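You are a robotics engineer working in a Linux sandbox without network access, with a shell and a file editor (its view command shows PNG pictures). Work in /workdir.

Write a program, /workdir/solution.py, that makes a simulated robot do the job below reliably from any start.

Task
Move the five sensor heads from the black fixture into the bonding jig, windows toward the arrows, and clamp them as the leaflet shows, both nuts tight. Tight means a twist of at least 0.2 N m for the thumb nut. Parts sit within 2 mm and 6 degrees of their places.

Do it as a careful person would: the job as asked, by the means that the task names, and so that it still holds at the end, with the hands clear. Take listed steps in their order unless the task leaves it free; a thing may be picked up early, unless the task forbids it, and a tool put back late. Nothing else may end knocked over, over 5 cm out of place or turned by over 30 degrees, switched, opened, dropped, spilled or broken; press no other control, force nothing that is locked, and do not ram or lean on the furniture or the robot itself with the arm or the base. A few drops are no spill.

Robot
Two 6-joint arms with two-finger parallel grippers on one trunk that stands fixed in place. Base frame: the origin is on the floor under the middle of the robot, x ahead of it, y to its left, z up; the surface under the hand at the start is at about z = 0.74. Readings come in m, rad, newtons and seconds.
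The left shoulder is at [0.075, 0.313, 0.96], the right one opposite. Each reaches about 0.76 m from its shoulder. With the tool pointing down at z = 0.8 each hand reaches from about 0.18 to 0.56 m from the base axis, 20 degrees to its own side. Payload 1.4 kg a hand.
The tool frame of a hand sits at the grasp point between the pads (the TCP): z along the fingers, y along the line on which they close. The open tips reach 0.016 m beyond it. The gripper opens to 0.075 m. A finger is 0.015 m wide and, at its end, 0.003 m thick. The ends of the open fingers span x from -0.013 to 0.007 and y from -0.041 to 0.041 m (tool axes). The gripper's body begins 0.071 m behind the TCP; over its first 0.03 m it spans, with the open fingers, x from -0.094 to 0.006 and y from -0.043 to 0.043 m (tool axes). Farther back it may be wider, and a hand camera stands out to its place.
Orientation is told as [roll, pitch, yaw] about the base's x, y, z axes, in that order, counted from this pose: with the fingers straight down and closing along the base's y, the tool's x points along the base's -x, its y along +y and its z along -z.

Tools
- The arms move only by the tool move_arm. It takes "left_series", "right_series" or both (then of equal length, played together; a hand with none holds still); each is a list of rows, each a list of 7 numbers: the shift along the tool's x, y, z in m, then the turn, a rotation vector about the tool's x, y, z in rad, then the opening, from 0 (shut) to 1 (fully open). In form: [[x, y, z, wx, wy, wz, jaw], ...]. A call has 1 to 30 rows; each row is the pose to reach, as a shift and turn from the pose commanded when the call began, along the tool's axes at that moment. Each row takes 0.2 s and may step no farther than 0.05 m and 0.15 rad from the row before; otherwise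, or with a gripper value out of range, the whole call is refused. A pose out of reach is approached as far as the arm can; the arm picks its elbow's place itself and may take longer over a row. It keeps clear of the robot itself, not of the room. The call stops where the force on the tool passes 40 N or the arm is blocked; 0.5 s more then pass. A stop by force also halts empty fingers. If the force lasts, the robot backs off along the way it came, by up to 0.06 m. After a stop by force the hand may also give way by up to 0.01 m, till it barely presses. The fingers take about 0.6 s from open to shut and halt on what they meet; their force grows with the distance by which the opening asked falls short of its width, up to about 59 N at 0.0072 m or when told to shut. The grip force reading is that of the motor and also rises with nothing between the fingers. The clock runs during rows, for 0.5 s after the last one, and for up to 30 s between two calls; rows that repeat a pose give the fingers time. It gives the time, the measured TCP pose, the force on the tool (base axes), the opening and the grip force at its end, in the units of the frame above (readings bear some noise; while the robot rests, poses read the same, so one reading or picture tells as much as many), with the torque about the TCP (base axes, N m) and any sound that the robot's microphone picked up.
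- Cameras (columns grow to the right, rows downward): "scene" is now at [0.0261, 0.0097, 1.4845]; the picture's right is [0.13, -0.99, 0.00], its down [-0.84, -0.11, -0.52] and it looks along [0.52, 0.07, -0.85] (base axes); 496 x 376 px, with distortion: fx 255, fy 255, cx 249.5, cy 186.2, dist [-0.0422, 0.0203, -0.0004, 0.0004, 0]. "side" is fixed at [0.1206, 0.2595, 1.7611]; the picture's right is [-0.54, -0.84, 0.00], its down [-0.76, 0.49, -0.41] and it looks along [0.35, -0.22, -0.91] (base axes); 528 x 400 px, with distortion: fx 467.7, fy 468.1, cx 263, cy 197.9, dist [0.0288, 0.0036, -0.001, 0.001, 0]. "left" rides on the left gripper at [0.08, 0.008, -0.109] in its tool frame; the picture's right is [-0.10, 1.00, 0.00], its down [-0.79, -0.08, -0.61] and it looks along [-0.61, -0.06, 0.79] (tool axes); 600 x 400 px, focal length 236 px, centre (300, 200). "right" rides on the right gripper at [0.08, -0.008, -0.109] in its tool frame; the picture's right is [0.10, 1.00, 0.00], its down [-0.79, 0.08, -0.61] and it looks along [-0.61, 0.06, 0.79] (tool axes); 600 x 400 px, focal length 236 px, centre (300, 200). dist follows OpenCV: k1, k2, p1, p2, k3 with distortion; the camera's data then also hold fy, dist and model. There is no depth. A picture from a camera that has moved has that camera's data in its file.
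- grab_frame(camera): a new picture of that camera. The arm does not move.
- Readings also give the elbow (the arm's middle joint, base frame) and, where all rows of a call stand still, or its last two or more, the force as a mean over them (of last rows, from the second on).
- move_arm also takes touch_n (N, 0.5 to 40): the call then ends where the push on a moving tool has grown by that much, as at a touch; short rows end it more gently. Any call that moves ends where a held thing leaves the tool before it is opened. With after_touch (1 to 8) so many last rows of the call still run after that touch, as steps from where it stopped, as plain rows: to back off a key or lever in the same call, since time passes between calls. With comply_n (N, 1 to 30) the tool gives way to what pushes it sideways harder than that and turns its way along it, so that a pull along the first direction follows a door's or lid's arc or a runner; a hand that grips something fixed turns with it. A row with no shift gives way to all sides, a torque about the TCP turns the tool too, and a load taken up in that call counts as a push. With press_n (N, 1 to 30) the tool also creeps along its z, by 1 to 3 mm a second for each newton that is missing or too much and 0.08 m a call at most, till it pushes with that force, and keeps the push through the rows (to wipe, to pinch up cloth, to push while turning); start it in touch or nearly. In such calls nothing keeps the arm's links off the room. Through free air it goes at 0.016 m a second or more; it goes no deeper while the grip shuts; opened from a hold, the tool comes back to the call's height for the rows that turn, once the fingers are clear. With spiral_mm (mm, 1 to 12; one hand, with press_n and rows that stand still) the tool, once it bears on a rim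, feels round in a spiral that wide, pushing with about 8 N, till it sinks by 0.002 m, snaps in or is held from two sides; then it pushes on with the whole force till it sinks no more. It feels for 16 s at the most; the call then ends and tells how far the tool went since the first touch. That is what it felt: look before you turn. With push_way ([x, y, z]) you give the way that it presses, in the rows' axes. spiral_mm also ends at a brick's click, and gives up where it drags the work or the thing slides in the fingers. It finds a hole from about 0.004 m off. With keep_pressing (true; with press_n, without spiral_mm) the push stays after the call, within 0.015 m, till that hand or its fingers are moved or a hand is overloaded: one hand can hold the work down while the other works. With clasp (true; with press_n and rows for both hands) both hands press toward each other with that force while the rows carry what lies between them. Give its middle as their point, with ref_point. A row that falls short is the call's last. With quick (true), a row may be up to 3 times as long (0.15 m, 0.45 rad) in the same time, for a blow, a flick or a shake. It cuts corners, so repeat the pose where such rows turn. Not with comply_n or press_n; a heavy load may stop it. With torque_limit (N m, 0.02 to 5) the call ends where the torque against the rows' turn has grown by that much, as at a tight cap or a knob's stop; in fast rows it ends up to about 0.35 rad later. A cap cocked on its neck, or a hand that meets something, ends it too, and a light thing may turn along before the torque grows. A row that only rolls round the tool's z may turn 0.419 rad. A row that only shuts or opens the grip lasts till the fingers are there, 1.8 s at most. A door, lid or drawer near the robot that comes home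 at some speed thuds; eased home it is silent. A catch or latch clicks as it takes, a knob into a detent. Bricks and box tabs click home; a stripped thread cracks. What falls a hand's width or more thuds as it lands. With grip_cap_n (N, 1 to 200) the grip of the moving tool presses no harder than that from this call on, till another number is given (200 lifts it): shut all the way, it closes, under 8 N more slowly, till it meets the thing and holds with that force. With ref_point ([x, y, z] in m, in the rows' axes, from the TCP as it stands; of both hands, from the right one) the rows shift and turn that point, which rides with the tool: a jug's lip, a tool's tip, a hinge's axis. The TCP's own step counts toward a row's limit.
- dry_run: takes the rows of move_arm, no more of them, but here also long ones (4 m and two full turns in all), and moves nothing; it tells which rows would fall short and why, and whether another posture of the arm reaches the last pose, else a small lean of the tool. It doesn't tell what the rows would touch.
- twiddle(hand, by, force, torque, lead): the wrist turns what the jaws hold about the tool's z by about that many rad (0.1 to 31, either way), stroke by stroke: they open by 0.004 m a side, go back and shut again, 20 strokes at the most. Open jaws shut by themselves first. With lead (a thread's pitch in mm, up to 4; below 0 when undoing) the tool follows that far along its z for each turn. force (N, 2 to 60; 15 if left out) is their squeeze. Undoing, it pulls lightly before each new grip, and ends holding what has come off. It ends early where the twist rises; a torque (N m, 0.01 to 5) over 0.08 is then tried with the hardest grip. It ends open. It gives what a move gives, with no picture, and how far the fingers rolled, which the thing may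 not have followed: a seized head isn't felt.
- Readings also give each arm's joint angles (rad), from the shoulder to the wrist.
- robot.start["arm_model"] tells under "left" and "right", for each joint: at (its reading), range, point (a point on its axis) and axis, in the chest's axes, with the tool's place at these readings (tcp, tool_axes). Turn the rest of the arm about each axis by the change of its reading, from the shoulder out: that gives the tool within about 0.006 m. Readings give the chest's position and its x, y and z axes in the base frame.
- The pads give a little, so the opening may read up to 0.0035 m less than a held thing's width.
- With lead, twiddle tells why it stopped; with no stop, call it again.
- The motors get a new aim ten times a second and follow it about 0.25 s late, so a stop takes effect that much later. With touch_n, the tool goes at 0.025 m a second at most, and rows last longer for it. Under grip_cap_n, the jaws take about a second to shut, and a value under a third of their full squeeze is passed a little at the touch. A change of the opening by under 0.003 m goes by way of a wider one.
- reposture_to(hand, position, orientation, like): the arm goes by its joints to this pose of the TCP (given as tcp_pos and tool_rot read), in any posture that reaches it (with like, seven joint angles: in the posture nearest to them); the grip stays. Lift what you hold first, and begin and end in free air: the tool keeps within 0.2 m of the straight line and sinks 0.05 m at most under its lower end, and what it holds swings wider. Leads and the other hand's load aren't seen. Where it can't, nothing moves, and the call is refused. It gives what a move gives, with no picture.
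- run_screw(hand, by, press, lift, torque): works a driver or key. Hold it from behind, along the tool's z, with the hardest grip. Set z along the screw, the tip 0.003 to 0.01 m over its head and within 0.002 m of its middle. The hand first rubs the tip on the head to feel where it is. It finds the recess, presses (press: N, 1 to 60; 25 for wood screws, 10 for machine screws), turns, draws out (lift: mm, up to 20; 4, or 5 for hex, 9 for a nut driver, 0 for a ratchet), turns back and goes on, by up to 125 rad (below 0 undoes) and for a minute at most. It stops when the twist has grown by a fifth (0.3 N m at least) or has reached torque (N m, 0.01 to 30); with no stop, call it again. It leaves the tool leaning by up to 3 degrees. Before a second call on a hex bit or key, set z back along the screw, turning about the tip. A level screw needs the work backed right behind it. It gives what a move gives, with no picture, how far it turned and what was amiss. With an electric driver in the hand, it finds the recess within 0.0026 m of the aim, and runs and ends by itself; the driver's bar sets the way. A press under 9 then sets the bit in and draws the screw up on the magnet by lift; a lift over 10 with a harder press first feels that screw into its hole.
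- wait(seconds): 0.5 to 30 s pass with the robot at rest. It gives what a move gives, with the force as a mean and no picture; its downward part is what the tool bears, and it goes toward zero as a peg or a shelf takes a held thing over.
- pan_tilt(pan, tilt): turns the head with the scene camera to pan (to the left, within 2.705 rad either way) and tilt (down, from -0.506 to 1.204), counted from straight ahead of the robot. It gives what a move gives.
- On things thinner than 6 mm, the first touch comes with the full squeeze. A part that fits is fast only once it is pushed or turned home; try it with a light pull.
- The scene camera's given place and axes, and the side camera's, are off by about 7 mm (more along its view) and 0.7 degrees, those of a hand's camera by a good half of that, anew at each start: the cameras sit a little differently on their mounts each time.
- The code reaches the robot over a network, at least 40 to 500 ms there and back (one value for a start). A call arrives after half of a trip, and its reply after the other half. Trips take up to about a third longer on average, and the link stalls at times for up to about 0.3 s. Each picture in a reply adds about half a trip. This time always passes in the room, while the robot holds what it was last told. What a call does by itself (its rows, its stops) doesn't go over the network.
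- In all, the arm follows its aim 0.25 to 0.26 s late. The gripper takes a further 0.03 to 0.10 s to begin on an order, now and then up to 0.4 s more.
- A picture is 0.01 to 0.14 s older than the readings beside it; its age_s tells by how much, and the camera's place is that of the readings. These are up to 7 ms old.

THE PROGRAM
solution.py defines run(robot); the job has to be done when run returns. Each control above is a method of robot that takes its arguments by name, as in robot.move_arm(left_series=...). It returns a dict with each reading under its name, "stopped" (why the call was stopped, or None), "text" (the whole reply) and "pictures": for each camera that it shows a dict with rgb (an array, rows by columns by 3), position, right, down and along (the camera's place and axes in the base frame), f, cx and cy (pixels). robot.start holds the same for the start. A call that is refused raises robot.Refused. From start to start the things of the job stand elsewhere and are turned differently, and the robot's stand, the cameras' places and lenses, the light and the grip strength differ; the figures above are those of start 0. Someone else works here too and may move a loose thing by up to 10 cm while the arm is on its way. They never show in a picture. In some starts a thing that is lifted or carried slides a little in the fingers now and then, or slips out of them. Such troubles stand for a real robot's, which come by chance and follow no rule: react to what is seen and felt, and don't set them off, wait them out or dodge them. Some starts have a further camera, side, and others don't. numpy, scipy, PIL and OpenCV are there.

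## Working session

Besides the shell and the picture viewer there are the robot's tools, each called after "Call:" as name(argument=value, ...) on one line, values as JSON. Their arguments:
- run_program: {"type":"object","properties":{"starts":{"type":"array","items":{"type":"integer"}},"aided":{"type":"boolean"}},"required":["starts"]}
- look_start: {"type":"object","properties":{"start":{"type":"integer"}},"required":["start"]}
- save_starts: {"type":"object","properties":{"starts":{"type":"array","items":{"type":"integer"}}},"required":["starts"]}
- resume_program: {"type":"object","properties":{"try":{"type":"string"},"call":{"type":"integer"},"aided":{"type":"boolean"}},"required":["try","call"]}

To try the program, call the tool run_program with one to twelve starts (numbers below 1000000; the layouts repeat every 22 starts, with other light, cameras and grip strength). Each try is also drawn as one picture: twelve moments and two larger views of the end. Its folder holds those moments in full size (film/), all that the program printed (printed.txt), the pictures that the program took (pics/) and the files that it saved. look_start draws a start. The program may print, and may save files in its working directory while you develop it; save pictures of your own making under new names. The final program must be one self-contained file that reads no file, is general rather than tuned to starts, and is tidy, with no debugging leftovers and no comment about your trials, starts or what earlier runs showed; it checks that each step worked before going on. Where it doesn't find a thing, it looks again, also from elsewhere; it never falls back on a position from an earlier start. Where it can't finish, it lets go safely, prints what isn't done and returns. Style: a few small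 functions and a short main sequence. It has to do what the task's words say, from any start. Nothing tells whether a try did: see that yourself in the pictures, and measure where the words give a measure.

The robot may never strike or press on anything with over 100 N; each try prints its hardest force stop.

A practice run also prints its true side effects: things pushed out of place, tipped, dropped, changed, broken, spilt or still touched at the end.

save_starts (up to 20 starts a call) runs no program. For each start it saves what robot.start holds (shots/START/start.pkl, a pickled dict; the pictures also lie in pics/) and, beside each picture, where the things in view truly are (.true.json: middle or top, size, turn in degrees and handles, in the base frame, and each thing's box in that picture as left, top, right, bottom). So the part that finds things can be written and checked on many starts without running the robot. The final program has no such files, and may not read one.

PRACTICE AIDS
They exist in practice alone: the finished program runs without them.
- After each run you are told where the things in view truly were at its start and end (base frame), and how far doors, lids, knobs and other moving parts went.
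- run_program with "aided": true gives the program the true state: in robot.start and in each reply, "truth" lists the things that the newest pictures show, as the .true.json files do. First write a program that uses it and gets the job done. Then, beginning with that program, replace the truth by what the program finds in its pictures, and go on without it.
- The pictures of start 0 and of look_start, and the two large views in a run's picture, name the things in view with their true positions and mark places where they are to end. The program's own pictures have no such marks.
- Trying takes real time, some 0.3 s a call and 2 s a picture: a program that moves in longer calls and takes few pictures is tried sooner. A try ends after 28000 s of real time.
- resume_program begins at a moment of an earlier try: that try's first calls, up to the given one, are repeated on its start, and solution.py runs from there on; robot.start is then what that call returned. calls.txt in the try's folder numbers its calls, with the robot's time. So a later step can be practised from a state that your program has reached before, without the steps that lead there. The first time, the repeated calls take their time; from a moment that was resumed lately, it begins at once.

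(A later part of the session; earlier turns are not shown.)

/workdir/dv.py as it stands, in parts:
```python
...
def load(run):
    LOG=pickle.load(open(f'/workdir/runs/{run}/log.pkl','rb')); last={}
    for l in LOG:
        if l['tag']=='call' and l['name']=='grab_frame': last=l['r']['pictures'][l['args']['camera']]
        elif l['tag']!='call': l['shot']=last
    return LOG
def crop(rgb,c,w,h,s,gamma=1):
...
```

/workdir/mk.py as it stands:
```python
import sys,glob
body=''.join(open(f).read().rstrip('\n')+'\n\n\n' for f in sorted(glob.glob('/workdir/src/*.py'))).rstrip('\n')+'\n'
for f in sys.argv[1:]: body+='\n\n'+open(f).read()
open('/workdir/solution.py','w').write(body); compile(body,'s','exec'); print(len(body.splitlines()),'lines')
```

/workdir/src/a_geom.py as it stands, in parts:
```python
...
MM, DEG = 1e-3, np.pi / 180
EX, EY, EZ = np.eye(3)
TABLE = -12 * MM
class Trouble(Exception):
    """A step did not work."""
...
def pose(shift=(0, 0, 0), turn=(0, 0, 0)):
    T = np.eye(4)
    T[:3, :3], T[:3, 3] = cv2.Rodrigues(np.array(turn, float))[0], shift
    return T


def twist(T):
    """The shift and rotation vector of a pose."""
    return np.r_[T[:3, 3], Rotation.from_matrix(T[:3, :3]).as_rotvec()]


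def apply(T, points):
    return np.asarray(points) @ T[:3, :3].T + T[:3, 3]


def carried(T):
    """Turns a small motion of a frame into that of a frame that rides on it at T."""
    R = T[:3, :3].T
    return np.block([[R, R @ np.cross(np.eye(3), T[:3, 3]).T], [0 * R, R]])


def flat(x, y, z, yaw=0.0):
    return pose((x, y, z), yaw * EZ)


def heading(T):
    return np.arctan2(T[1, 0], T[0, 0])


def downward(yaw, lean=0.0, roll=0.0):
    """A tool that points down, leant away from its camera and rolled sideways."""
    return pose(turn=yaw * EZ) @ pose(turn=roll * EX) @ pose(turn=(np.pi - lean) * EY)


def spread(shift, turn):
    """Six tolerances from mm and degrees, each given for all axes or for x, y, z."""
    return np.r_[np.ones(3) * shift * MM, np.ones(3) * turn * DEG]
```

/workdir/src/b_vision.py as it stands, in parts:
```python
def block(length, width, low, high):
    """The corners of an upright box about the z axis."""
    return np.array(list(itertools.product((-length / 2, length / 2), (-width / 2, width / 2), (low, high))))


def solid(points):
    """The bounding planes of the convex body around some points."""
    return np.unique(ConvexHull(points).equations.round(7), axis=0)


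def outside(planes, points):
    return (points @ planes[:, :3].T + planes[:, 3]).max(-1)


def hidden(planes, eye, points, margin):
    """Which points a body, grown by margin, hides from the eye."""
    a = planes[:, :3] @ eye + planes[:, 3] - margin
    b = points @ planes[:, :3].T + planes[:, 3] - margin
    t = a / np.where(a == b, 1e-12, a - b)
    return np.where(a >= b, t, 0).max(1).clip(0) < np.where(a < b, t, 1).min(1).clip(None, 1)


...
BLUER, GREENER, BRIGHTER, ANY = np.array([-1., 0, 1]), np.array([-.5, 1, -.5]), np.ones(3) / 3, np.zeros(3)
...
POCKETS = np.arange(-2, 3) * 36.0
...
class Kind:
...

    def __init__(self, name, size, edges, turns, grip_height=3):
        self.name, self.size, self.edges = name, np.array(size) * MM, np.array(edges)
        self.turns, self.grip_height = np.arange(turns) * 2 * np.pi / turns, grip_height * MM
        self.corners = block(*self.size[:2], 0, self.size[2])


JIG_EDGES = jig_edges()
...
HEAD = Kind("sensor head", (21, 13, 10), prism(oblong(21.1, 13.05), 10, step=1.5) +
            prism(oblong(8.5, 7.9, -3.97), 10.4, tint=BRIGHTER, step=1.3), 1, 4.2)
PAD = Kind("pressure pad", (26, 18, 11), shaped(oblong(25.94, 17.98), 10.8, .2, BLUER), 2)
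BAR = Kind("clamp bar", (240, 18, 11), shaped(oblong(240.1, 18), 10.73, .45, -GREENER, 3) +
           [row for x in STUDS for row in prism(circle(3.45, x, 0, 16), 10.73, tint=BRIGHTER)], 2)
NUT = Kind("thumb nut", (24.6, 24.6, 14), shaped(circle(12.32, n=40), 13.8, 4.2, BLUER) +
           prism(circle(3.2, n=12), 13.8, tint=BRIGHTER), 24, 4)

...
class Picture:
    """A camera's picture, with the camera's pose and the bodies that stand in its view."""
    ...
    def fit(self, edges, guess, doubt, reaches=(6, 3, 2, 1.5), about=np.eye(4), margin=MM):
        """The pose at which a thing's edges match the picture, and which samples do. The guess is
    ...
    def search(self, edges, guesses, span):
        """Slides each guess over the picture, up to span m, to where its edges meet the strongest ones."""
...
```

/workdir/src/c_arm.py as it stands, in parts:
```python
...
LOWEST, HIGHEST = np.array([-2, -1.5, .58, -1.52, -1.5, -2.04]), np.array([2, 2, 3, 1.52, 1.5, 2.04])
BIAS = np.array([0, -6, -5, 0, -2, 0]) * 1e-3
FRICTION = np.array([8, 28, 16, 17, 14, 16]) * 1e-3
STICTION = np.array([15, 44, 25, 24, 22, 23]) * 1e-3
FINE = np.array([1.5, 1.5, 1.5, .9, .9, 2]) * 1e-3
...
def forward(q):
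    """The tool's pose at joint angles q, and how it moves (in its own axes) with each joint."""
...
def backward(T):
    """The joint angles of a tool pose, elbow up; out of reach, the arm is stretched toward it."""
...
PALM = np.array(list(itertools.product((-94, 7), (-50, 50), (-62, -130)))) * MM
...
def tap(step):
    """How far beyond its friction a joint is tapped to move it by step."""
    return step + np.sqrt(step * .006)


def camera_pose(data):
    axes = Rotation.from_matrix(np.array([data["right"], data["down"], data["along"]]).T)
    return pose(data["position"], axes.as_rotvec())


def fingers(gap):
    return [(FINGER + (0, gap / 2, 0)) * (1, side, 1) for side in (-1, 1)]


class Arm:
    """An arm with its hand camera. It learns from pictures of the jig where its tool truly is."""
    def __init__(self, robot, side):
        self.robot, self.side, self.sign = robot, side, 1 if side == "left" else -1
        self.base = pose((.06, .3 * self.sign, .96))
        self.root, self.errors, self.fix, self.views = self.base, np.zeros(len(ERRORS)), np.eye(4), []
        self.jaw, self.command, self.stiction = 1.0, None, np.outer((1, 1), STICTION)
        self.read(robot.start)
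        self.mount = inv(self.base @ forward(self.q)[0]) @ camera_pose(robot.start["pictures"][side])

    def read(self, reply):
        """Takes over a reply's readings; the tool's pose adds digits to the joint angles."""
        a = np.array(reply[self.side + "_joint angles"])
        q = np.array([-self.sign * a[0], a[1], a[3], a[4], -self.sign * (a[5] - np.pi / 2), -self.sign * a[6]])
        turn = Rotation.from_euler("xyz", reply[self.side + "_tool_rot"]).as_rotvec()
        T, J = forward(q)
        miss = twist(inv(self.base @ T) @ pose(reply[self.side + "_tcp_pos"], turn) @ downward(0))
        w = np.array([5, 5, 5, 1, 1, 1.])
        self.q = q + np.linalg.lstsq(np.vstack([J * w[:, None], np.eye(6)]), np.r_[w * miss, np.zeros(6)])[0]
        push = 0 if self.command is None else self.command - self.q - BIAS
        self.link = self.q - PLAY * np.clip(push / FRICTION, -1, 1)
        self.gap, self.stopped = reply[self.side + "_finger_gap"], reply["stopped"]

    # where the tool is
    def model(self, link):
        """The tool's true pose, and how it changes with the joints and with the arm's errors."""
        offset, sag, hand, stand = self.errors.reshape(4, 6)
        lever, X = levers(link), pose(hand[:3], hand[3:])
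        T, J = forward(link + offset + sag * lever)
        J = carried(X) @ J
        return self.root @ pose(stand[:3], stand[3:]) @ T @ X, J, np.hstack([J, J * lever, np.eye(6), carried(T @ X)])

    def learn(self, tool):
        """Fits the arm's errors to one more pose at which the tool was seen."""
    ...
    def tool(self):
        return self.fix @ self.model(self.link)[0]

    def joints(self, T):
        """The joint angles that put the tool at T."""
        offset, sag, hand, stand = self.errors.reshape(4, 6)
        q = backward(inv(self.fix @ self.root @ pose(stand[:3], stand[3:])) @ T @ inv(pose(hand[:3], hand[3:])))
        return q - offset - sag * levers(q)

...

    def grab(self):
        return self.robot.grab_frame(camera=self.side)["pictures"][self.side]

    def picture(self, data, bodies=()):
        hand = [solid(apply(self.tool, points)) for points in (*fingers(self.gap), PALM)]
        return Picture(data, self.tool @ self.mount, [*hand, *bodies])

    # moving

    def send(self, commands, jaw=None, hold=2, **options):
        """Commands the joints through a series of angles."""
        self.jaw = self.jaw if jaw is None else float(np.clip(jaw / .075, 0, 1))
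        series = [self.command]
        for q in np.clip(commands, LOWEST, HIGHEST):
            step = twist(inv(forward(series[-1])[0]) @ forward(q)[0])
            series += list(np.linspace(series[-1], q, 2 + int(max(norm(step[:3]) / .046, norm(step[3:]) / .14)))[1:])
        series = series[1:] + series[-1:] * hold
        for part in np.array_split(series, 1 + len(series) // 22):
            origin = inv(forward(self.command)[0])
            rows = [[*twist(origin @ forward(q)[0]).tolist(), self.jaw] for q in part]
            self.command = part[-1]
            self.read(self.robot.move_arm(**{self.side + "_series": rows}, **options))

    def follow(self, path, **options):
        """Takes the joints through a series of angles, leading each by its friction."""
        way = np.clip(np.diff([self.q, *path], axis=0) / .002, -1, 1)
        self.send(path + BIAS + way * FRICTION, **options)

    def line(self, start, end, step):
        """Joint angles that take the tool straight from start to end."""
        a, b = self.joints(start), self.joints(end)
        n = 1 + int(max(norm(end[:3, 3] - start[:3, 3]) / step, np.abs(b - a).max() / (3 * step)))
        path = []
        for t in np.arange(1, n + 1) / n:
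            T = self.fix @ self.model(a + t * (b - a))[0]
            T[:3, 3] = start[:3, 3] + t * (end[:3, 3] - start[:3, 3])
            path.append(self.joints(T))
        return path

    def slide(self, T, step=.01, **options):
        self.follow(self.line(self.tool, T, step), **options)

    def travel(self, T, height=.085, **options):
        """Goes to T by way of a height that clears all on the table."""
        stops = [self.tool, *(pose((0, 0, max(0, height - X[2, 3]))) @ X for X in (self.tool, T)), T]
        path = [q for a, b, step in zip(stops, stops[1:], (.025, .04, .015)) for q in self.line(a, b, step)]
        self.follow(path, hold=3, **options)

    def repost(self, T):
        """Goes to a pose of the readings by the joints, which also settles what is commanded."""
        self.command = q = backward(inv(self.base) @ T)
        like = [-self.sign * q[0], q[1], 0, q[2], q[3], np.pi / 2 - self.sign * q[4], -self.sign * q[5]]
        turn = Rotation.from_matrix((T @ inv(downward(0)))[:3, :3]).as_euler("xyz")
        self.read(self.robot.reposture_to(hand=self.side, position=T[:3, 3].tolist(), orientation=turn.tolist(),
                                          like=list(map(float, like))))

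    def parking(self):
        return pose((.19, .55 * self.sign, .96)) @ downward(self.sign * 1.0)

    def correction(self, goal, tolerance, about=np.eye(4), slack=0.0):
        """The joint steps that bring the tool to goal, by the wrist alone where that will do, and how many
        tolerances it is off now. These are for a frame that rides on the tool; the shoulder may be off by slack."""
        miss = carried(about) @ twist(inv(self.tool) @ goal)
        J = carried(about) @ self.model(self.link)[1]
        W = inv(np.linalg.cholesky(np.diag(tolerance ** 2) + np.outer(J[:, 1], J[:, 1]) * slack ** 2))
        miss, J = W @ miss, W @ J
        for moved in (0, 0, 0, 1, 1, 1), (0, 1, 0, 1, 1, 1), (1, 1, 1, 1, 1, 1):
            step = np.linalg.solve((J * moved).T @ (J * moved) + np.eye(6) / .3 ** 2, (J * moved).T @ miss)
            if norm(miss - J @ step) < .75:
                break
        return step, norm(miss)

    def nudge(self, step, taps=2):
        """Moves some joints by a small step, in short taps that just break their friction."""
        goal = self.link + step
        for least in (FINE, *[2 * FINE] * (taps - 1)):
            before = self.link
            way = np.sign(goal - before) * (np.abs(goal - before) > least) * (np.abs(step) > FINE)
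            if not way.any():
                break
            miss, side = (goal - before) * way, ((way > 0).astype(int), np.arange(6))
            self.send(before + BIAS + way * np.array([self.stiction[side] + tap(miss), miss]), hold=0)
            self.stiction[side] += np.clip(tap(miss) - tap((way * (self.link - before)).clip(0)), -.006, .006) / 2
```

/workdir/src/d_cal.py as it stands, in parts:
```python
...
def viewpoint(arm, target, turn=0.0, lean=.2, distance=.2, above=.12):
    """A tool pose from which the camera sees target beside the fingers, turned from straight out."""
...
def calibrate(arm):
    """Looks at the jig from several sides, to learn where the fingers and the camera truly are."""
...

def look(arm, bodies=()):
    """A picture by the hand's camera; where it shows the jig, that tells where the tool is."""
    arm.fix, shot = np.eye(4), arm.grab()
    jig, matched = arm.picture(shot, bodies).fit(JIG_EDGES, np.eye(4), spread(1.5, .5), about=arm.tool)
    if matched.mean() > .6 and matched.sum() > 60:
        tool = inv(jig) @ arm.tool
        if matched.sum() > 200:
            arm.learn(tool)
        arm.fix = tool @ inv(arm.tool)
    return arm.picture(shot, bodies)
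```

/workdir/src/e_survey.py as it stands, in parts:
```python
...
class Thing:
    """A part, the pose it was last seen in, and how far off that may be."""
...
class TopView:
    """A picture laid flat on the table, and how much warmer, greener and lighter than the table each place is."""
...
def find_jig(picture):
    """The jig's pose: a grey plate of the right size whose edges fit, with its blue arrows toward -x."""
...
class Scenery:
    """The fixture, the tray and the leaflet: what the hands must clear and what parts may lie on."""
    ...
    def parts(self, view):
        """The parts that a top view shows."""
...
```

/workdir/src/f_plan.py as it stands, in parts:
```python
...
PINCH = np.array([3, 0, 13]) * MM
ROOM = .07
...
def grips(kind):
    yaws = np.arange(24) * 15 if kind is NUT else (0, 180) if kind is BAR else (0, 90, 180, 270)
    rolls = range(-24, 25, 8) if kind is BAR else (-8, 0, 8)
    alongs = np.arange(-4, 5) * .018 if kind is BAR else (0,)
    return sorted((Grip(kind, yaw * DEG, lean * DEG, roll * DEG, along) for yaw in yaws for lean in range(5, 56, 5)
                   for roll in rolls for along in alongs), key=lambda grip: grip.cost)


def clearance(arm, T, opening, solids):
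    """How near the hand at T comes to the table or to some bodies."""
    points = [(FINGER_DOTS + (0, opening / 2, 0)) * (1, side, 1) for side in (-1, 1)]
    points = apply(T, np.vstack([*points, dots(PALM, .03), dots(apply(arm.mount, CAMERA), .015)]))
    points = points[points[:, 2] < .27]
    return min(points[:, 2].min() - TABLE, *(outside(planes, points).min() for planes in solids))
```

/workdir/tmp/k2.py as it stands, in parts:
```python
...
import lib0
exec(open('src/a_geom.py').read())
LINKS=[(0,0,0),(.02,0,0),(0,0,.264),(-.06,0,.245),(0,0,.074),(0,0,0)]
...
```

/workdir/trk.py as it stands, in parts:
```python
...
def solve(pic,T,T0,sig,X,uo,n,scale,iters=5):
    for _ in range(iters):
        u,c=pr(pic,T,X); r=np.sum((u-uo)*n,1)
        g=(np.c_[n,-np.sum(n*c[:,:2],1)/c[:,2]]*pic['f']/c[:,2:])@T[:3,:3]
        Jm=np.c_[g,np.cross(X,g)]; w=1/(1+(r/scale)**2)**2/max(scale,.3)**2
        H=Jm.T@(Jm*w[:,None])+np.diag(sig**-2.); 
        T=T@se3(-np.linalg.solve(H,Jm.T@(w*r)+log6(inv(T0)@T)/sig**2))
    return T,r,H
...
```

```bash
cd /workdir && python3 - <<'E'
s=open('src/c_arm.py').read()
a=s.index("    # moving")
s=s[:a]+'''    # moving

    def send(self, commands, jaw=None, hold=2, **options):
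        """Commands the joints through a series of angles."""
        self.jaw = self.jaw if jaw is None else float(np.clip(jaw / .075, 0, 1))
        series = [self.command]
        for q in np.clip(commands, LOWEST, HIGHEST):
            step = twist(inv(forward(series[-1])[0]) @ forward(q)[0])
            rows = max(norm(step[:3]) / .046, norm(step[3:]) / .14, np.abs(q - series[-1]).max() / .15)
            series += list(np.linspace(series[-1], q, 2 + int(rows))[1:])
        series = series[1:] + series[-1:] * hold
        for part in np.array_split(series, 1 + len(series) // 22):
            origin = inv(forward(self.command)[0])
            rows = [[*twist(origin @ forward(q)[0]).tolist(), self.jaw] for q in part]
            self.command = part[-1]
            self.read(self.robot.move_arm(**{self.side + "_series": rows}, **options))
            if self.stopped:
                self.command, self.astray = self.q, True
                raise Trouble(f"the {self.side} arm stopped: {self.stopped}")

    def follow(self, path, **options):
        """Takes the joints through a series of angles, leading each by its friction."""
        way = np.clip(np.diff([self.q, *path], axis=0) / .002, -1, 1)
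        self.send(path + BIAS + way * FRICTION, **options)

    def line(self, start, end, step):
        """Joint angles that take the tool from start to end, round the shoulder and turning about the upright."""
        ends = []
        for T in start, end:
            x, y, z = T[:3, 3] - self.root[:3, 3]
            yaw, roll, pitch = Rotation.from_matrix(T[:3, :3] @ downward(0)[:3, :3]).as_euler("ZXY")
            bearing = np.arctan2(y, x)
            ends.append(np.array([np.hypot(x, y), z, bearing, wrapped(yaw - bearing), roll, -pitch]))
        n = 1 + int((np.abs(ends[1] - ends[0]) * (1, 1, .5, .3, .3, .3)).max() / step)
        return [self.joints(pose(self.root[:3, 3] + (r * np.cos(bearing), r * np.sin(bearing), z)) @
                            downward(bearing + yaw, lean, roll))
                for r, z, bearing, yaw, roll, lean in np.linspace(*ends, n + 1)[1:]]

    def slide(self, T, step=.01, **options):
        self.follow(self.line(self.tool, T, step), **options)

    def travel(self, T, height=.09, **options):
        """Goes to T by way of a height that clears all on the table."""
        stops = [self.tool, *(pose((0, 0, max(0, height - X[2, 3]))) @ X for X in (self.tool, T)), T]
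        path = [q for a, b, step in zip(stops, stops[1:], (.02, .035, .012)) for q in self.line(a, b, step)]
        self.follow(path, hold=3, **options)

    def repost(self, T):
        """Goes to a pose of the readings by the joints, which also settles what is commanded."""
        self.command = q = backward(inv(self.base) @ T)
        like = [-self.sign * q[0], q[1], 0, q[2], q[3], np.pi / 2 - self.sign * q[4], -self.sign * q[5]]
        turn = Rotation.from_matrix((T @ inv(downward(0)))[:3, :3]).as_euler("xyz")
        self.read(self.robot.reposture_to(hand=self.side, position=T[:3, 3].tolist(), orientation=turn.tolist(),
                                          like=list(map(float, like))))
        self.astray = False

    def park(self):
        """Goes out of the scene camera's view."""
        parking = pose((.19, .55 * self.sign, .96)) @ downward(self.sign * 1.0)
        if self.command is not None and norm(self.base @ forward(self.q)[0] - parking) > .2:
            self.travel(self.root @ inv(self.base) @ parking)
        if self.astray:
            self.repost(parking)

    def swing(self, link, height):
        """The joint angles at which the shoulder alone has brought the tool to some height."""
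        for _ in range(3):
            T, J, _ = self.model(link)
            link = link + SHOULDER * (height - (self.fix @ T)[2, 3]) / (T[2, :3] @ J[:3, 1])
        return link

    def sink(self, depth):
        """Lowers or lifts the tool slowly by the shoulder alone, which keeps it true to its arc."""
        step = self.swing(self.link, self.tool[2, 3] - depth)[1] - self.link[1]
        leads = np.sign(step) * FRICTION[1] + np.linspace(0, step, 2 + int(abs(step) / .007))[1:]
        self.send(self.link + BIAS + leads[:, None] * SHOULDER)

    def relax(self, **options):
        self.send([self.link + BIAS], **options)

    def correction(self, goal, tolerance, about):
        """The joint steps after which the shoulder alone takes the tool to goal, by the wrist alone where that
        will do, and by how many tolerances it would miss now. These are for a frame that rides on the tool."""
        T, J, _ = self.model(self.swing(self.link, goal[2, 3]))
        W = carried(about) / tolerance[:, None]
        miss, J = W @ twist(inv(self.fix @ T) @ goal), W @ J
        for moved in (0, 1, 0, 0, 0, 0), (0, 1, 0, 1, 1, 1), (1, 1, 0, 1, 1, 1), (1, 1, 1, 1, 1, 1):
            step = np.linalg.solve((J * moved).T @ (J * moved) + np.eye(6) / .3 ** 2, (J * moved).T @ miss)
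            if norm(miss - J @ step) < .75:
                break
        return step * (1 - SHOULDER), norm(miss)

    def nudge(self, step, taps=2):
        """Moves some joints by a small step, in short taps that just break their friction."""
        goal = self.link + step
        for least in (FINE, *[2 * FINE] * (taps - 1)):
            before = self.link
            way = np.sign(goal - before) * (np.abs(goal - before) > least) * (np.abs(step) > FINE)
            if not way.any():
                break
            miss, side = (goal - before) * way, ((way > 0).astype(int), np.arange(6))
            self.send(before + BIAS + way * np.array([self.stiction[side] + tap(miss), miss]), hold=0)
            self.stiction[side] += np.clip(tap(miss) - tap((way * (self.link - before)).clip(0)), -.006, .006) / 2
'''
s=s.replace("self.jaw, self.command, self.stiction = 1.0, None, np.outer((1, 1), STICTION)","self.jaw, self.command, self.astray, self.stiction = 1.0, None, True, np.outer((1, 1), STICTION)")
s=s.replace("BIAS = np.array","SHOULDER = np.eye(6)[1]\nBIAS = np.array")
open('src/c_arm.py','w').write(s)
s=open('src/a_geom.py').read()
s=s.replace("def downward(","def wrapped(angle, period=2 * np.pi):\n    return (angle + period / 2) % period - period / 2\n\n\ndef downward(")
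open('src/a_geom.py','w').write(s)
E
grep -h -o '"stopped": [^,]*' -r runs/012_start0/calls.txt | sort | uniq -c | head; cat runs/012_start0/printed.txt | head -40; python3 - <<'E'
import pickle,glob
seen=set()
for f in sorted(glob.glob('/workdir/runs/01[234]*/log.pkl')):
    for l in pickle.load(open(f,'rb')):
        if l['tag']=='call' and 'text' in l['r']:
            t=l['r']['text']; first=[x for x in t.split('\n') if not x.startswith(('left_','right_','time','chest','head pan'))]
            import re
            k=re.sub(r'[-\d.]+','#',' '.join(first))[:300]+'|'+re.sub(r'[-\d.]+','#',str(l['r'].get('stopped')))
            if k not in seen: seen.add(k); print(f[14:26],l['n'],k)
E
```

```text
right 6 [  74.07   -8.88 -102.04]
left 6 [  79.59    2.44 -104.44]
STOP 40 move_arm stopped in row 2 (left hand): the force on the tool passed its limit at 40 N (the readings are from after the stop); the commanded pose is now the measured one
head off [-4.12  0.73 -0.19  0.29  0.28  0.1 ]
gap 0.0194 59.0
STOP 65 move_arm stopped in row 2 (right hand): the force on the tool passed its limit at 40 N (the readings are from after the stop); the commanded pose is now the measured one
pad off [-0.94 -0.09  0.33 -0.01 -0.05 -0.08]
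gap 0.0175 23.3
room 0.5297734760146078
room 1.0029029631039839 clear 0.00023632378851271008
room 0.8063331374473819 clear 0.002271133358125267
nut off [ 0.3   0.51 -1.29  0.05  0.07 -0.22]
gap 0.0236 16.9
STOP 105 move_arm stopped in row 6 (right hand): the held thing left the tool; the commanded pose is now the measured one
room 0.5269680719631031
room 1.0254304222805086 clear -0.0017240000452894422
room 0.790876351466085 clear 0.0012465844602264076
STOP 120 move_arm stopped in row 2 (right hand): the force on the tool passed its limit at 40 N (the readings are from after the stop); the commanded pose is now the measured one
012_start0/l 1 |None
012_start0/l 3 right joints allow a turn about the tool's z of: [#, #]|None
012_start0/l 4 taken|None
012_start0/l 17 left joints allow a turn about the tool's z of: [#, #]|None
012_start0/l 40 left joints allow a turn about the tool's z of: [#, #] stops so far: #, the hardest at # N stopped in row # (left hand): the force on the tool passed its limit at # N (the readings are from after the stop); the commanded pose is now the measured one|stopped in row # (left hand): the force on the tool passed its limit at # N (the readings are from after the stop); the commanded pose is now the measured one
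012_start0/l 41 left joints allow a turn about the tool's z of: [#, #] stops so far: #, the hardest at # N|None
012_start0/l 59 right joints allow a turn about the tool's z of: [#, #] stops so far: #, the hardest at # N|None
012_start0/l 65 right joints allow a turn about the tool's z of: [#, #] stops so far: #, the hardest at # N stopped in row # (right hand): the force on the tool passed its limit at # N (the readings are from after the stop); the commanded pose is now the measured one|stopped in row # (right hand): the force on the tool passed its limit at # N (the readings are from after the stop); the commanded pose is now the measured one
012_start0/l 105 right joints allow a turn about the tool's z of: [#, #] stops so far: #, the hardest at # N stopped in row # (right hand): the held thing left the tool; the commanded pose is now the measured one|stopped in row # (right hand): the held thing left the tool; the commanded pose is now the measured one
014_start37/ 19 right hand out of reach, approached as far as the arm can: row # (row #: the arm can't take that pose from this posture; short by # m and # rad) right joints allow a turn about the tool's z of: [#, #] stops so far: #, the hardest at # N stopped in row # (right hand): the force on the tool passed its|stopped in row # (right hand): the force on the tool passed its limit at # N (the readings are from after the stop); the commanded pose is now the measured one
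014_start37/ 21 right hand out of reach, approached as far as the arm can: row # (row #: the arm would meet the robot's body; short by # m and # rad) right joints allow a turn about the tool's z of: [#, #] stops so far: #, the hardest at # N|None
```

```bash
cd /workdir && python3 - <<'E'
s=open('src/c_arm.py').read()
s=s.replace('''        self.gap, self.stopped = reply[self.side + "_finger_gap"], reply["stopped"]
''','''        self.gap = reply[self.side + "_finger_gap"]
        self.stopped = reply["stopped"] or ("out of reach" in reply["text"] and "out of reach")
''')
s=s.replace("self.jaw, self.command, self.astray,","self.held, self.grip, self.fixed = None, None, False\n        self.jaw, self.command, self.astray,")
s=s.replace('''        hand = [solid(apply(self.tool, points)) for points in (*fingers(self.gap), PALM)]
        return Picture(data, self.tool @ self.mount, [*hand, *bodies])
''','''        hand = [solid(apply(self.tool, points)) for points in (*fingers(self.gap), PALM)]
        return Picture(data, self.tool @ self.mount, [*hand, *map(solid, bodies)])
''')
open('src/c_arm.py','w').write(s)
s=open('src/d_cal.py').read()
a=s.index("def look(")
s=s[:a].rstrip()+'\n'
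open('src/d_cal.py','w').write(s)
E
cat >> src/f_plan.py <<'E'


GRIPS = {kind: grips(kind) for kind in (HEAD, PAD, BAR, NUT)}


def effort(arm, grip, T, solids):
    """How hard it is to hold a part at T with some grip; infinite where it cannot be done."""
    room = arm.room(T @ grip.tool)
    if room < ROOM:
        return np.inf
    clear = clearance(arm, T @ grip.tool, grip.opening, solids)
    return np.inf if clear < .8 * MM else max(0, 1 - room / .2) + 2 * max(0, 1 - clear / (2 * MM))


def best_move(arms, thing, targets, solids, steepest):
    """The cheapest way to take a part to one of some poses in one go: its cost, the arm, the grip and that pose."""
    best = (np.inf, None, None, None)
    for grip, arm in itertools.product(GRIPS[thing.kind], arms):
        if grip.cost < best[0] and grip.lean <= steepest and arm.room(thing.pose @ grip.tool) > ROOM:
            ends = [(effort(arm, grip, T, solids), k) for k, T in enumerate(targets)]
            if grip.cost + min(ends)[0] < best[0]:
                cost = grip.cost + min(ends)[0] + effort(arm, grip, thing.pose, solids)
                best = min(best, (cost, arm, grip, targets[min(ends)[1]]), key=lambda move: move[0])
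    return best
E
cat > src/g_bench.py <<'E'
# ---------------------------------------------------------------- the bench

class Bench:
    """The two arms and all that is known about the table."""

    def __init__(self, robot):
        self.robot, self.placed, self.loose = robot, [], []
        self.arms = [Arm(robot, side) for side in ("left", "right")]
        self.park()
        for pan, tilt in (0, 1.0), (0, .85), (.3, 1.0), (-.3, 1.0):
            robot.pan_tilt(pan=pan, tilt=tilt)
            shot = robot.grab_frame(camera="scene")["pictures"]["scene"]
            jig = find_jig(Picture(shot, inv(flat(.5, 0, .74 - TABLE)) @ camera_pose(shot)))
            if jig is not None:
                break
        else:
            raise Trouble("the jig is not to be seen")
        world = inv(flat(.5, 0, .74 - TABLE) @ jig)
        self.camera = world @ camera_pose(shot)
        self.scenery = Scenery(TopView(Picture(shot, self.camera)))
        for arm in self.arms:
            arm.root = flat(*(world @ flat(0, 0, .74 - TABLE))[:2, 3], TABLE - .74, heading(world)) @ arm.base
            calibrate(arm)
            arm.park()

    def park(self, but=None):
        for arm in self.arms:
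            if arm is not but:
                arm.park()

    def survey(self):
        """Finds the loose parts with the scene camera."""
        self.park()
        view = TopView(Picture(self.robot.grab_frame(camera="scene")["pictures"]["scene"], self.camera))
        self.loose = [thing for thing in self.scenery.parts(view) if not self.in_jig(thing)]
        note('survey', loose=[(t.kind.name, t.pose) for t in self.loose])

    def in_jig(self, thing):
        eye = self.camera[:3, 3]
        middle = apply(thing.pose, thing.kind.size * EZ * .6)
        return any(hidden(solid(other.body()), eye, middle[None], 2 * MM)[0] for other in self.placed)

    def solids(self, but):
        scenery = self.scenery
        things = [thing.body() for thing in self.placed + self.loose if thing is not but]
        return [solid(body) for body in scenery.blocks + scenery.rims + scenery.leaflet + things]

    def look(self, arm, at=None):
        """A picture by a hand's camera, of some thing; where it shows the jig, that tells where the tool is."""
        arm.fix, shot = np.eye(4), arm.grab()
        others = [thing.body() for thing in self.placed if thing is not at]
        held = [apply(arm.tool @ arm.hold, arm.held.kind.corners)] if arm.held else []
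        jig, matched = arm.picture(shot, others + held).fit(JIG_EDGES, np.eye(4), spread(1.5, .5), about=arm.tool)
        arm.fixed = matched.mean() > .6 and matched.sum() > 60
        if arm.fixed:
            tool = inv(jig) @ arm.tool
            if matched.sum() > 200:
                arm.learn(tool)
            arm.fix = tool @ inv(arm.tool)
        note('look', side=arm.side, tool=arm.tool, cam=arm.tool @ arm.mount, gap=arm.gap, fixed=arm.fixed, share=matched.mean(), count=matched.sum())
        return arm.picture(shot, others)
E
cat > src/h_handle.py <<'E'
# ---------------------------------------------------------------- picking and placing

def locate(arm, picture, thing, span, turns):
    """Finds a part in a hand's picture, near where it was; tells the share of its edges that fit."""
    doubt = spread(np.array([5, 5, .15 if arm.fixed else .6]), np.array([.7, .7, 10]))
    guesses = picture.search(thing.kind.edges, [pose(thing.pose[:3, 3], turn * EZ) @ pose(turn=twist(thing.pose)[3:])
                                                for turn in turns], span)
    fits = [picture.fit(thing.kind.edges, T, doubt, (3, 2, 1.5, 1.5)) for T in guesses[:4]]
    T, matched = max(fits, key=lambda fit: fit[1].mean(), default=(None, np.zeros(1)))
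    note('locate', kind=thing.kind.name, T=T, before=thing.pose, share=matched.mean(), cam=picture.camera)
    if matched.mean() > .5:
        thing.pose, thing.rough = T, False
    return matched.mean()


def inspect(bench, thing):
    """Takes a close look at a part and its neighbours."""
    arm = min(bench.arms, key=lambda arm: norm(arm.root[:2, 3] - thing.pose[:2, 3]))
    place = thing.pose[:3, 3].copy()
    arm.travel(viewpoint(arm, place, 0, .1, .19, .2), jaw=.075)
    picture = bench.look(arm, thing)
    near = [other for other in bench.loose if other is thing or norm(other.pose[:3, 3] - place) < .045]
    for other in near:
        turns = np.arange(-2, 3) * 2 if other.kind is BAR else np.arange(0, 360 / len(other.kind.turns), 15)
        locate(arm, picture, other, .016, turns * DEG)
    if thing.rough:
        raise Trouble(f"the {thing.kind.name} is not where it was")
    shift = pose((place - thing.pose[:3, 3]) * (not arm.fixed))
    for other in near:
        other.pose = other.pose if other.rough else shift @ other.pose


def plan(bench, thing, seat):
    """The arm, the grip and the pose to put the part in next: its seat, or a free spot from which that is easier."""
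    solids = bench.solids(thing)
    seats = [seat @ pose(turn=turn * EZ) for turn in thing.kind.turns]
    cost, *move = best_move(bench.arms, thing, seats, solids, 35 * DEG)
    if cost < 3.5:
        return *move, True
    others = [other.body() for other in bench.loose if other is not thing] + bench.scenery.blocks
    spots = [flat(x, y, TABLE, yaw) for x in (-.11, -.15, -.19) for y in np.arange(-4, 5) * .04 for yaw in (0, np.pi)
             if min(outside(solid(body), np.array([x, y, TABLE])) for body in others) > .045]
    arm = min(bench.arms, key=lambda arm: norm(arm.root[:2, 3] - seat[:2, 3]))
    middle = apply(arm.root @ inv(arm.base), (.36, 0, 0))
    spots.sort(key=lambda T: norm(T[:2, 3] - middle[:2]))
    for count in 4, len(spots):
        turned = [T @ pose(turn=turn * EZ) for T in spots[:count] for turn in (0, -.5, .5, -1, 1, np.pi / 2)]
        turned = [T for T in turned if best_move([arm], Thing(thing.kind, T), seats, solids[:0] + solids[:1], 35 * DEG)[0] < 2.5]
        if turned:
            staged, *via = best_move(bench.arms, thing, turned, solids, 60 * DEG)
            if staged < np.inf:
                return *via, False
    if cost < np.inf:
        return *move, True
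    raise Trouble(f"no hand can take the {thing.kind.name} where it lies")


def line_up(arm, aim, tolerance, rounds=8):
    """Nudges a hand until its shoulder alone can lower it to the pose that aim tells after each look."""
    for k in range(rounds):
        goal, about = aim()
        step, off = arm.correction(goal, tolerance, about)
        note('line', off=off, step=step, height=arm.tool[2, 3] - goal[2, 3])
        if off < 1 + .15 * k:
            return goal
        arm.nudge(step)
    raise Trouble(f"the {arm.side} hand does not come to its aim")


def above(arm, T, height):
    """The pose from which the shoulder alone lowers the tool by height to T."""
    return arm.fix @ arm.model(arm.swing(arm.joints(T), T[2, 3] + height))[0]


def pick(bench, arm, thing, grip):
    """Takes a part up and learns how it sits in the hand."""
    def aim():
        if locate(arm, bench.look(arm, thing), thing, .012, [0]) < .5:
            raise Trouble(f"the {thing.kind.name} is not where it was")
        return thing.pose @ grip.tool, pose(PINCH)

    bench.park(but=arm)
    rise = thing.kind.size[2] - thing.kind.grip_height + 9 * MM
    arm.travel(above(arm, thing.pose @ grip.tool, rise), jaw=grip.opening)
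    goal = line_up(arm, aim, spread(np.array([1.2, 1, 1.2]), np.array([1.5, 2.5, 2])))
    arm.sink(arm.tool[2, 3] - goal[2, 3])
    for _ in range(4):
        high = arm.tool[2, 3] - aim()[0][2, 3] if False else -(aim()[0][2, 3] - arm.tool[2, 3])
        note('depth', high=high, miss=tw(inv(arm.tool) @ thing.pose @ grip.tool))
        if abs(high) < 1.3 * MM:
            break
        arm.nudge((arm.swing(arm.link, arm.tool[2, 3] - high) - arm.link).clip(-.008, .008), taps=1)
    arm.relax(jaw=grip.width - thing.kind.squeeze, hold=4)
    note('shut', gap=arm.gap, force=arm.robot.last[arm.side + '_finger_force'])
    if not -3.5 * MM < arm.gap - grip.width < 1 * MM:
        raise Trouble(f"the fingers did not shut on the {thing.kind.name}")
    T = thing.pose @ grip.tool @ inv(grip.tool)
    centred = twist(inv(grip.tool) @ inv(thing.pose) @ arm.tool)
    thing.pose = thing.pose @ grip.tool @ pose(centred[1] * EY, centred[5] * EZ) @ inv(grip.tool)
    if locate(arm, bench.look(arm, thing), thing, .003, [0]) < .5:
        raise Trouble(f"the {thing.kind.name} is not to be seen between the fingers")
    arm.held, arm.grip, arm.hold = thing, grip, inv(arm.tool) @ thing.pose
    note('held', hold=tw(inv(arm.hold) @ inv(grip.tool)), fixed=arm.fixed)
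    arm.sink(-.014)


def in_hand(arm, picture):
    """Where the held part is. A picture hardly tells its distance, so that is kept."""
    kind, T = arm.held.kind, arm.tool @ arm.hold
    middle = apply(T, inv(arm.hold)[:3, 3] * EX * 0 + kind.size * EZ / 2)
    ray = (middle - picture.camera[:3, 3]) / norm(middle - picture.camera[:3, 3])
    side = np.cross(arm.tool[:3, 1], ray)
    about = inv(T) @ pose(middle, Rotation.from_matrix(np.c_[side, np.cross(ray, side), ray]).as_rotvec())
    seen, matched = picture.fit(kind.edges, T, spread(np.array([2, 1, .1]), np.array([.5, 1, .7])), (4, 2, 1.5, 1.5), about)
    note('inhand', kind=kind.name, T=seen, before=T, share=matched.mean(), cam=picture.camera, moved=tw(inv(T) @ seen))
    if matched.mean() < .5:
        raise Trouble(f"the {kind.name} is not to be seen between the fingers")
    return seen, ray


def release(arm):
    arm.relax(jaw=arm.grip.opening - 3 * MM, hold=4)
    arm.held = None
    arm.sink(-.016)


def put_down(bench, arm, T):
    """Sets the held part down on the table."""
    def aim():
        return T @ inv(in_hand(arm, bench.look(arm))[0]) @ arm.tool, inv(arm.tool) @ T

    arm.travel(above(arm, T @ inv(arm.hold), .014))
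    goal = aim()[0]
    arm.sink(arm.tool[2, 3] - goal[2, 3] + 4 * MM)
    release(arm)


def insert(bench, arm, seat):
    """Sets the held part into its seat, and looks again if it comes down on the rim."""
    kind = arm.held.kind
    entry = pose(kind.entry * EZ) @ seat

    def aim():
        hold = inv(arm.tool) @ in_hand(arm, bench.look(arm))[0] if False else None
        picture = bench.look(arm)
        hold = inv(arm.tool) @ in_hand(arm, picture)[0]
        return entry @ inv(hold), hold

    arm.travel(above(arm, entry @ inv(arm.hold), .011))
    for _ in range(4):
        goal = line_up(arm, aim, spread(np.array([.35, .35, 1]), np.array([1.2, 1.2, 1])))
        arm.sink(arm.tool[2, 3] - goal[2, 3] + kind.entry + 5 * MM)
        T, ray = in_hand(arm, bench.look(arm))
        high = T[2, 3] - seat[2, 3]
        level = 0 if high < kind.entry / 2 else kind.entry
        T = pose(ray * (level - high) / ray[2]) @ T
        note('contact', high=high, miss=tw(inv(seat) @ T))
        arm.hold = inv(arm.tool) @ T
        if level == 0 and norm(T[:2, 3] - seat[:2, 3]) < 2 * MM:
            arm.held.pose = T
            return release(arm)
        arm.sink(-.009)
    raise Trouble(f"the {kind.name} does not go into its seat")
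E
cat > src/i_main.py <<'E'
# ---------------------------------------------------------------- the job

def load(bench, kind, seat):
    for _ in range(6):
        try:
            bench.survey()
            things = [thing for thing in bench.loose if thing.kind is kind]
            thing = min(things, key=lambda thing: norm(thing.pose[:2, 3] - seat[:2, 3] - (-.1, 0)))
            inspect(bench, thing)
            arm, grip, T, final = plan(bench, thing, seat)
            print(kind.name[-4:], (thing.pose[:2, 3] * 1000).round(), arm.side, 'y%d l%d r%d' % (grip.yaw / DEG + .5, grip.lean / DEG + .5, grip.roll / DEG), final or tw(T)[[0, 1, 5]].round(), Spy.n)
            pick(bench, arm, thing, grip)
            if not final:
                put_down(bench, arm, T)
                continue
            insert(bench, arm, T)
            bench.placed.append(thing)
            return
        except Trouble as trouble:
            print('TROUBLE', Spy.n, trouble)
            for arm in bench.arms:
                if arm.jaw < 1 and arm.tool[2, 3] < .1:
                    arm.held = None
                    arm.send([arm.command], jaw=arm.gap + .01, hold=4)
                    arm.slide(pose((0, 0, .04)) @ arm.tool)
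    raise Trouble("gave up")


def run(robot):
    bench = Bench(robot)
    for y in POCKETS:
        load(bench, HEAD, flat(0, y * MM, 4 * MM))
    for y in POCKETS:
        load(bench, PAD, flat(0, y * MM, 10.6 * MM))
    bench.park()
E
python3 - <<'E'
s=open('/workdir/src/b_vision.py').read()
s=s.replace("""    def __init__(self, name, size, edges, turns, grip_height=3):""","""    def __init__(self, name, size, edges, turns, entry, grip_height=3, squeeze=4.5):""")
s=s.replace("""        self.corners = block(*self.size[:2], 0, self.size[2])
""","""        self.entry, self.squeeze, self.corners = entry * MM, squeeze * MM, block(*self.size[:2], 0, self.size[2])
""")
s=s.replace("step=1.3), 1, 4.2)","step=1.3), 1, 1.9, 4.2)").replace("BLUER), 2)\n","BLUER), 2, 3.4)\n").replace("tint=BRIGHTER)], 2)","tint=BRIGHTER)], 2, 21.4, 3, 9)").replace("tint=BRIGHTER), 24, 4)","tint=BRIGHTER), 24, 0, 4, 6)")
open('/workdir/src/b_vision.py','w').write(s)
E
cat > harness.py <<'E'
# ======== development harness
import pickle, time as _time, traceback
np.set_printoptions(precision=2, suppress=True, linewidth=200)
LOG=[]
def note(tag,**k): LOG.append(dict(tag=tag,n=Spy.n,**k))
def tw(T): return twist(T)/spread(1,1)
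class Spy:
    n=0
    def __init__(s,r): s.r=r; s.start=r.start; s.Refused=r.Refused; s.last=r.start; s.truth=r.start.get('truth'); LOG.append(dict(tag='start',n=0,r=r.start))
    def __getattr__(s,name):
        def f(**k):
            r=getattr(s.r,name)(**k); Spy.n+=1
            if 'time' in r: s.last=r
            if r.get('truth'): s.truth=r['truth']
            keep={a:b for a,b in r.items()}
            if r.get('pictures'): keep['pictures']={c:{**p,'rgb':cv2.imencode('.png',p['rgb'])[1]} for c,p in r['pictures'].items()}
            LOG.append(dict(tag='call',n=Spy.n,name=name,args=k,r=keep))
            return r
        return f
_run=run
def run(robot):
    try: _run(Spy(robot))
    except Exception: print(traceback.format_exc()[-900:])
    finally: pickle.dump(LOG,open('log.pkl','wb'))
E
python3 - <<'E'
s=open('/workdir/dv.py').read()
s=s.replace("last=l['r']['pictures'][l['args']['camera']]","""
            last=l['r']['pictures'][l['args']['camera']]
            if last['rgb'].ndim<3: last['rgb']=cv2.imdecode(last['rgb'],1)""")
s+="\ndef note(*a,**k): pass\n"
open('/workdir/dv.py','w').write(s)
E
python3 mk.py harness.py; df -h /workdir | tail -1; du -sh runs
```

```text
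1066 lines
/dev/vda        252G  3.7G   78G   5% /
1.8G	runs
```

Call:
run_program(starts=[0,5], aided=true)

```text
start 0: the program ran to its end; ended at 1056 s after 676 calls; force stops 0; side effects: none; picture: runs/015_start0/film.png
truly, at the start (base frame, m): sensor head middle [0.52, 0.363, 0.779], turned -90.0 degrees; pressure pad middle [0.369, -0.23, 0.745], turned -71.0 degrees; sensor head middle [0.52, 0.324, 0.779], turned -90.0 degrees; pressure pad middle [0.394, -0.082, 0.745], turned 91.0 degrees; sensor head middle [0.52, 0.285, 0.779], turned -90.0 degrees; pressure pad middle [0.405, 0.021, 0.745], turned -106.0 degrees; sensor head middle [0.52, 0.246, 0.779], turned -90.0 degrees; pressure pad middle [0.658, -0.19, 0.745], turned 4.0 degrees; sensor head middle [0.52, 0.207, 0.779], turned -90.0 degrees; pressure pad middle [0.402, -0.14, 0.745], turned -145.0 degrees; clamp bar middle [0.625, 0.264, 0.745], turned 75.0 degrees; thumb nut middle [0.638, 0.033, 0.747], turned 29.0 degrees; thumb nut middle [0.406, -0.027, 0.747], turned -137.0 degrees; kitting tray middle [0.505, -0.305, 0.744], turned -90.0 degrees
truly, at the end (base frame, m): sensor head middle [0.495, 0.072, 0.762], turned 1.0 degrees; pressure pad middle [0.5, 0.036, 0.767], turned 180.0 degrees; sensor head middle [0.5, 0.036, 0.761], turned -1.0 degrees; pressure pad middle [0.5, -0.072, 0.767], turned 0.0 degrees; sensor head middle [0.496, 0.0, 0.762], turned 0.0 degrees; pressure pad middle [0.5, -0.036, 0.767], turned 180.0 degrees; sensor head middle [0.5, -0.036, 0.761], turned 0.0 degrees; pressure pad middle [0.496, 0.072, 0.769], turned 1.0 degrees; sensor head middle [0.5, -0.072, 0.761], turned 0.0 degrees; pressure pad middle [0.498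, 0.0, 0.769], turned -179.0 degrees; clamp bar middle [0.625, 0.264, 0.745], turned 75.0 degrees; thumb nut middle [0.638, 0.033, 0.747], turned 29.0 degrees; thumb nut middle [0.406, -0.027, 0.747], turned -137.0 degrees; kitting tray middle [0.505, -0.305, 0.744], turned -90.0 degrees
head [ 20. 207.] left y0 l30 r0 True 38
head [ 20. 247.] left y0 l25 r0 True 95
head [ 20. 286.] left y0 l20 r0 True 146
head [ 21. 327.] left y0 l20 r0 True 209
head [ 20. 366.] left y0 l20 r0 True 265
 pad [-106.  -82.] right y0 l20 r0 True 300
 pad [-95.  21.] right y0 l20 r0 True 333
 pad [ -98. -140.] right y0 l20 r0 True 378
 pad [-127. -231.] right y0 l20 r0 True 413
TROUBLE 429 the fingers did not shut on the pressure pad
 pad [-127. -231.] right y0 l20 r0 True 438
TROUBLE 457 the fingers did not shut on the pressure pad
 pad [-127. -230.] right y0 l20 r0 True 466
TROUBLE 485 the fingers did not shut on the pressure pad
 pad [-127. -230.] right y0 l20 r0 True 494
TROUBLE 537 the right hand does not come to its aim
 pad [25. 61.] left y0 l20 r-8 True 545
 pad [ 159. -186.] right y180 l30 r0 True 611

start 5: the program ran to its end; ended at 489 s after 323 calls; force stops 0; side effects: none; picture: runs/015_start5/film.png
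truly, at the start (base frame, m): sensor head middle [0.52, 0.413, 0.779], turned -90.0 degrees; pressure pad middle [0.59, -0.431, 0.745], turned 108.0 degrees; sensor head middle [0.52, 0.374, 0.779], turned -90.0 degrees; pressure pad middle [0.404, 0.148, 0.745], turned 165.0 degrees; sensor head middle [0.52, 0.335, 0.779], turned -90.0 degrees; pressure pad middle [0.276, -0.274, 0.745], turned -132.0 degrees; sensor head middle [0.52, 0.296, 0.779], turned -90.0 degrees; pressure pad middle [0.385, -0.034, 0.745], turned -1.0 degrees; sensor head middle [0.52, 0.257, 0.779], turned -90.0 degrees; pressure pad middle [0.357, -0.348, 0.745], turned 132.0 degrees; clamp bar middle [0.623, 0.184, 0.745], turned -64.0 degrees; thumb nut middle [0.636, -0.109, 0.747], turned 93.0 degrees; thumb nut middle [0.564, -0.213, 0.751], turned -51.0 degrees; kitting tray middle [0.505, -0.255, 0.744], turned -90.0 degrees
truly, at the end (base frame, m): sensor head middle [0.52, 0.413, 0.779], turned -90.0 degrees; pressure pad middle [0.59, -0.431, 0.745], turned 108.0 degrees; sensor head middle [0.52, 0.374, 0.779], turned -90.0 degrees; pressure pad middle [0.404, 0.148, 0.745], turned 165.0 degrees; sensor head middle [0.458, 0.019, 0.757], turned 148.0 degrees; pressure pad middle [0.276, -0.274, 0.745], turned -132.0 degrees; sensor head middle [0.5, 0.014, 0.761], turned 0.0 degrees; pressure pad middle [0.385, -0.034, 0.745], turned -1.0 degrees; pressure pad middle [0.357, -0.348, 0.745], turned 132.0 degrees; clamp bar middle [0.623, 0.184, 0.745], turned -64.0 degrees; thumb nut middle [0.636, -0.109, 0.747], turned 93.0 degrees; thumb nut middle [0.564, -0.213, 0.751], turned -51.0 degrees
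head [ 20. 207.] left y0 l20 r0 True 38
head [ 20. 247.] left y0 l20 r0 True 69
TROUBLE 121 the sensor head does not go into its seat
head [ 20. 286.] left y0 l20 r0 True 128
TROUBLE 141 the fingers did not shut on the sensor head
head [ 20. 286.] left y0 l20 r0 True 148
head [ 24. 324.] left y0 l20 r0 True 189
TROUBLE 201 the fingers did not shut on the sensor head
head [ 24. 324.] left y0 l20 r0 True 208
TROUBLE 225 the fingers did not shut on the sensor head
head [ 24. 324.] left y0 l20 r0 True 232
TROUBLE 249 the fingers did not shut on the sensor head
head [ 24. 324.] left y0 l20 r0 True 256
TROUBLE 273 the fingers did not shut on the sensor head
head [ 24. 324.] left y0 l20 r0 True 280
TROUBLE 294 the fingers did not shut on the sensor head
head [ 24. 324.] left y0 l20 r0 True 301
TROUBLE 321 the fingers did not shut on the sensor head
Traceback (most recent call last):
  File "solution.py", line 1064, in run
    try: _run(Spy(robot))
         ~~~~^^^^^^^^^^^^
  File "solution.py", line 1037, in run
    load(bench, HEAD, flat(0, y * MM, 4 * MM))
    ~~~~^^^^^^^^^^^^^^^^^^^^^^^^^^^^^^^^^^^^^^
  File "solution.py", line 1031, in load
    raise Trouble("gave up")
<run_path>.Trouble: gave up
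```

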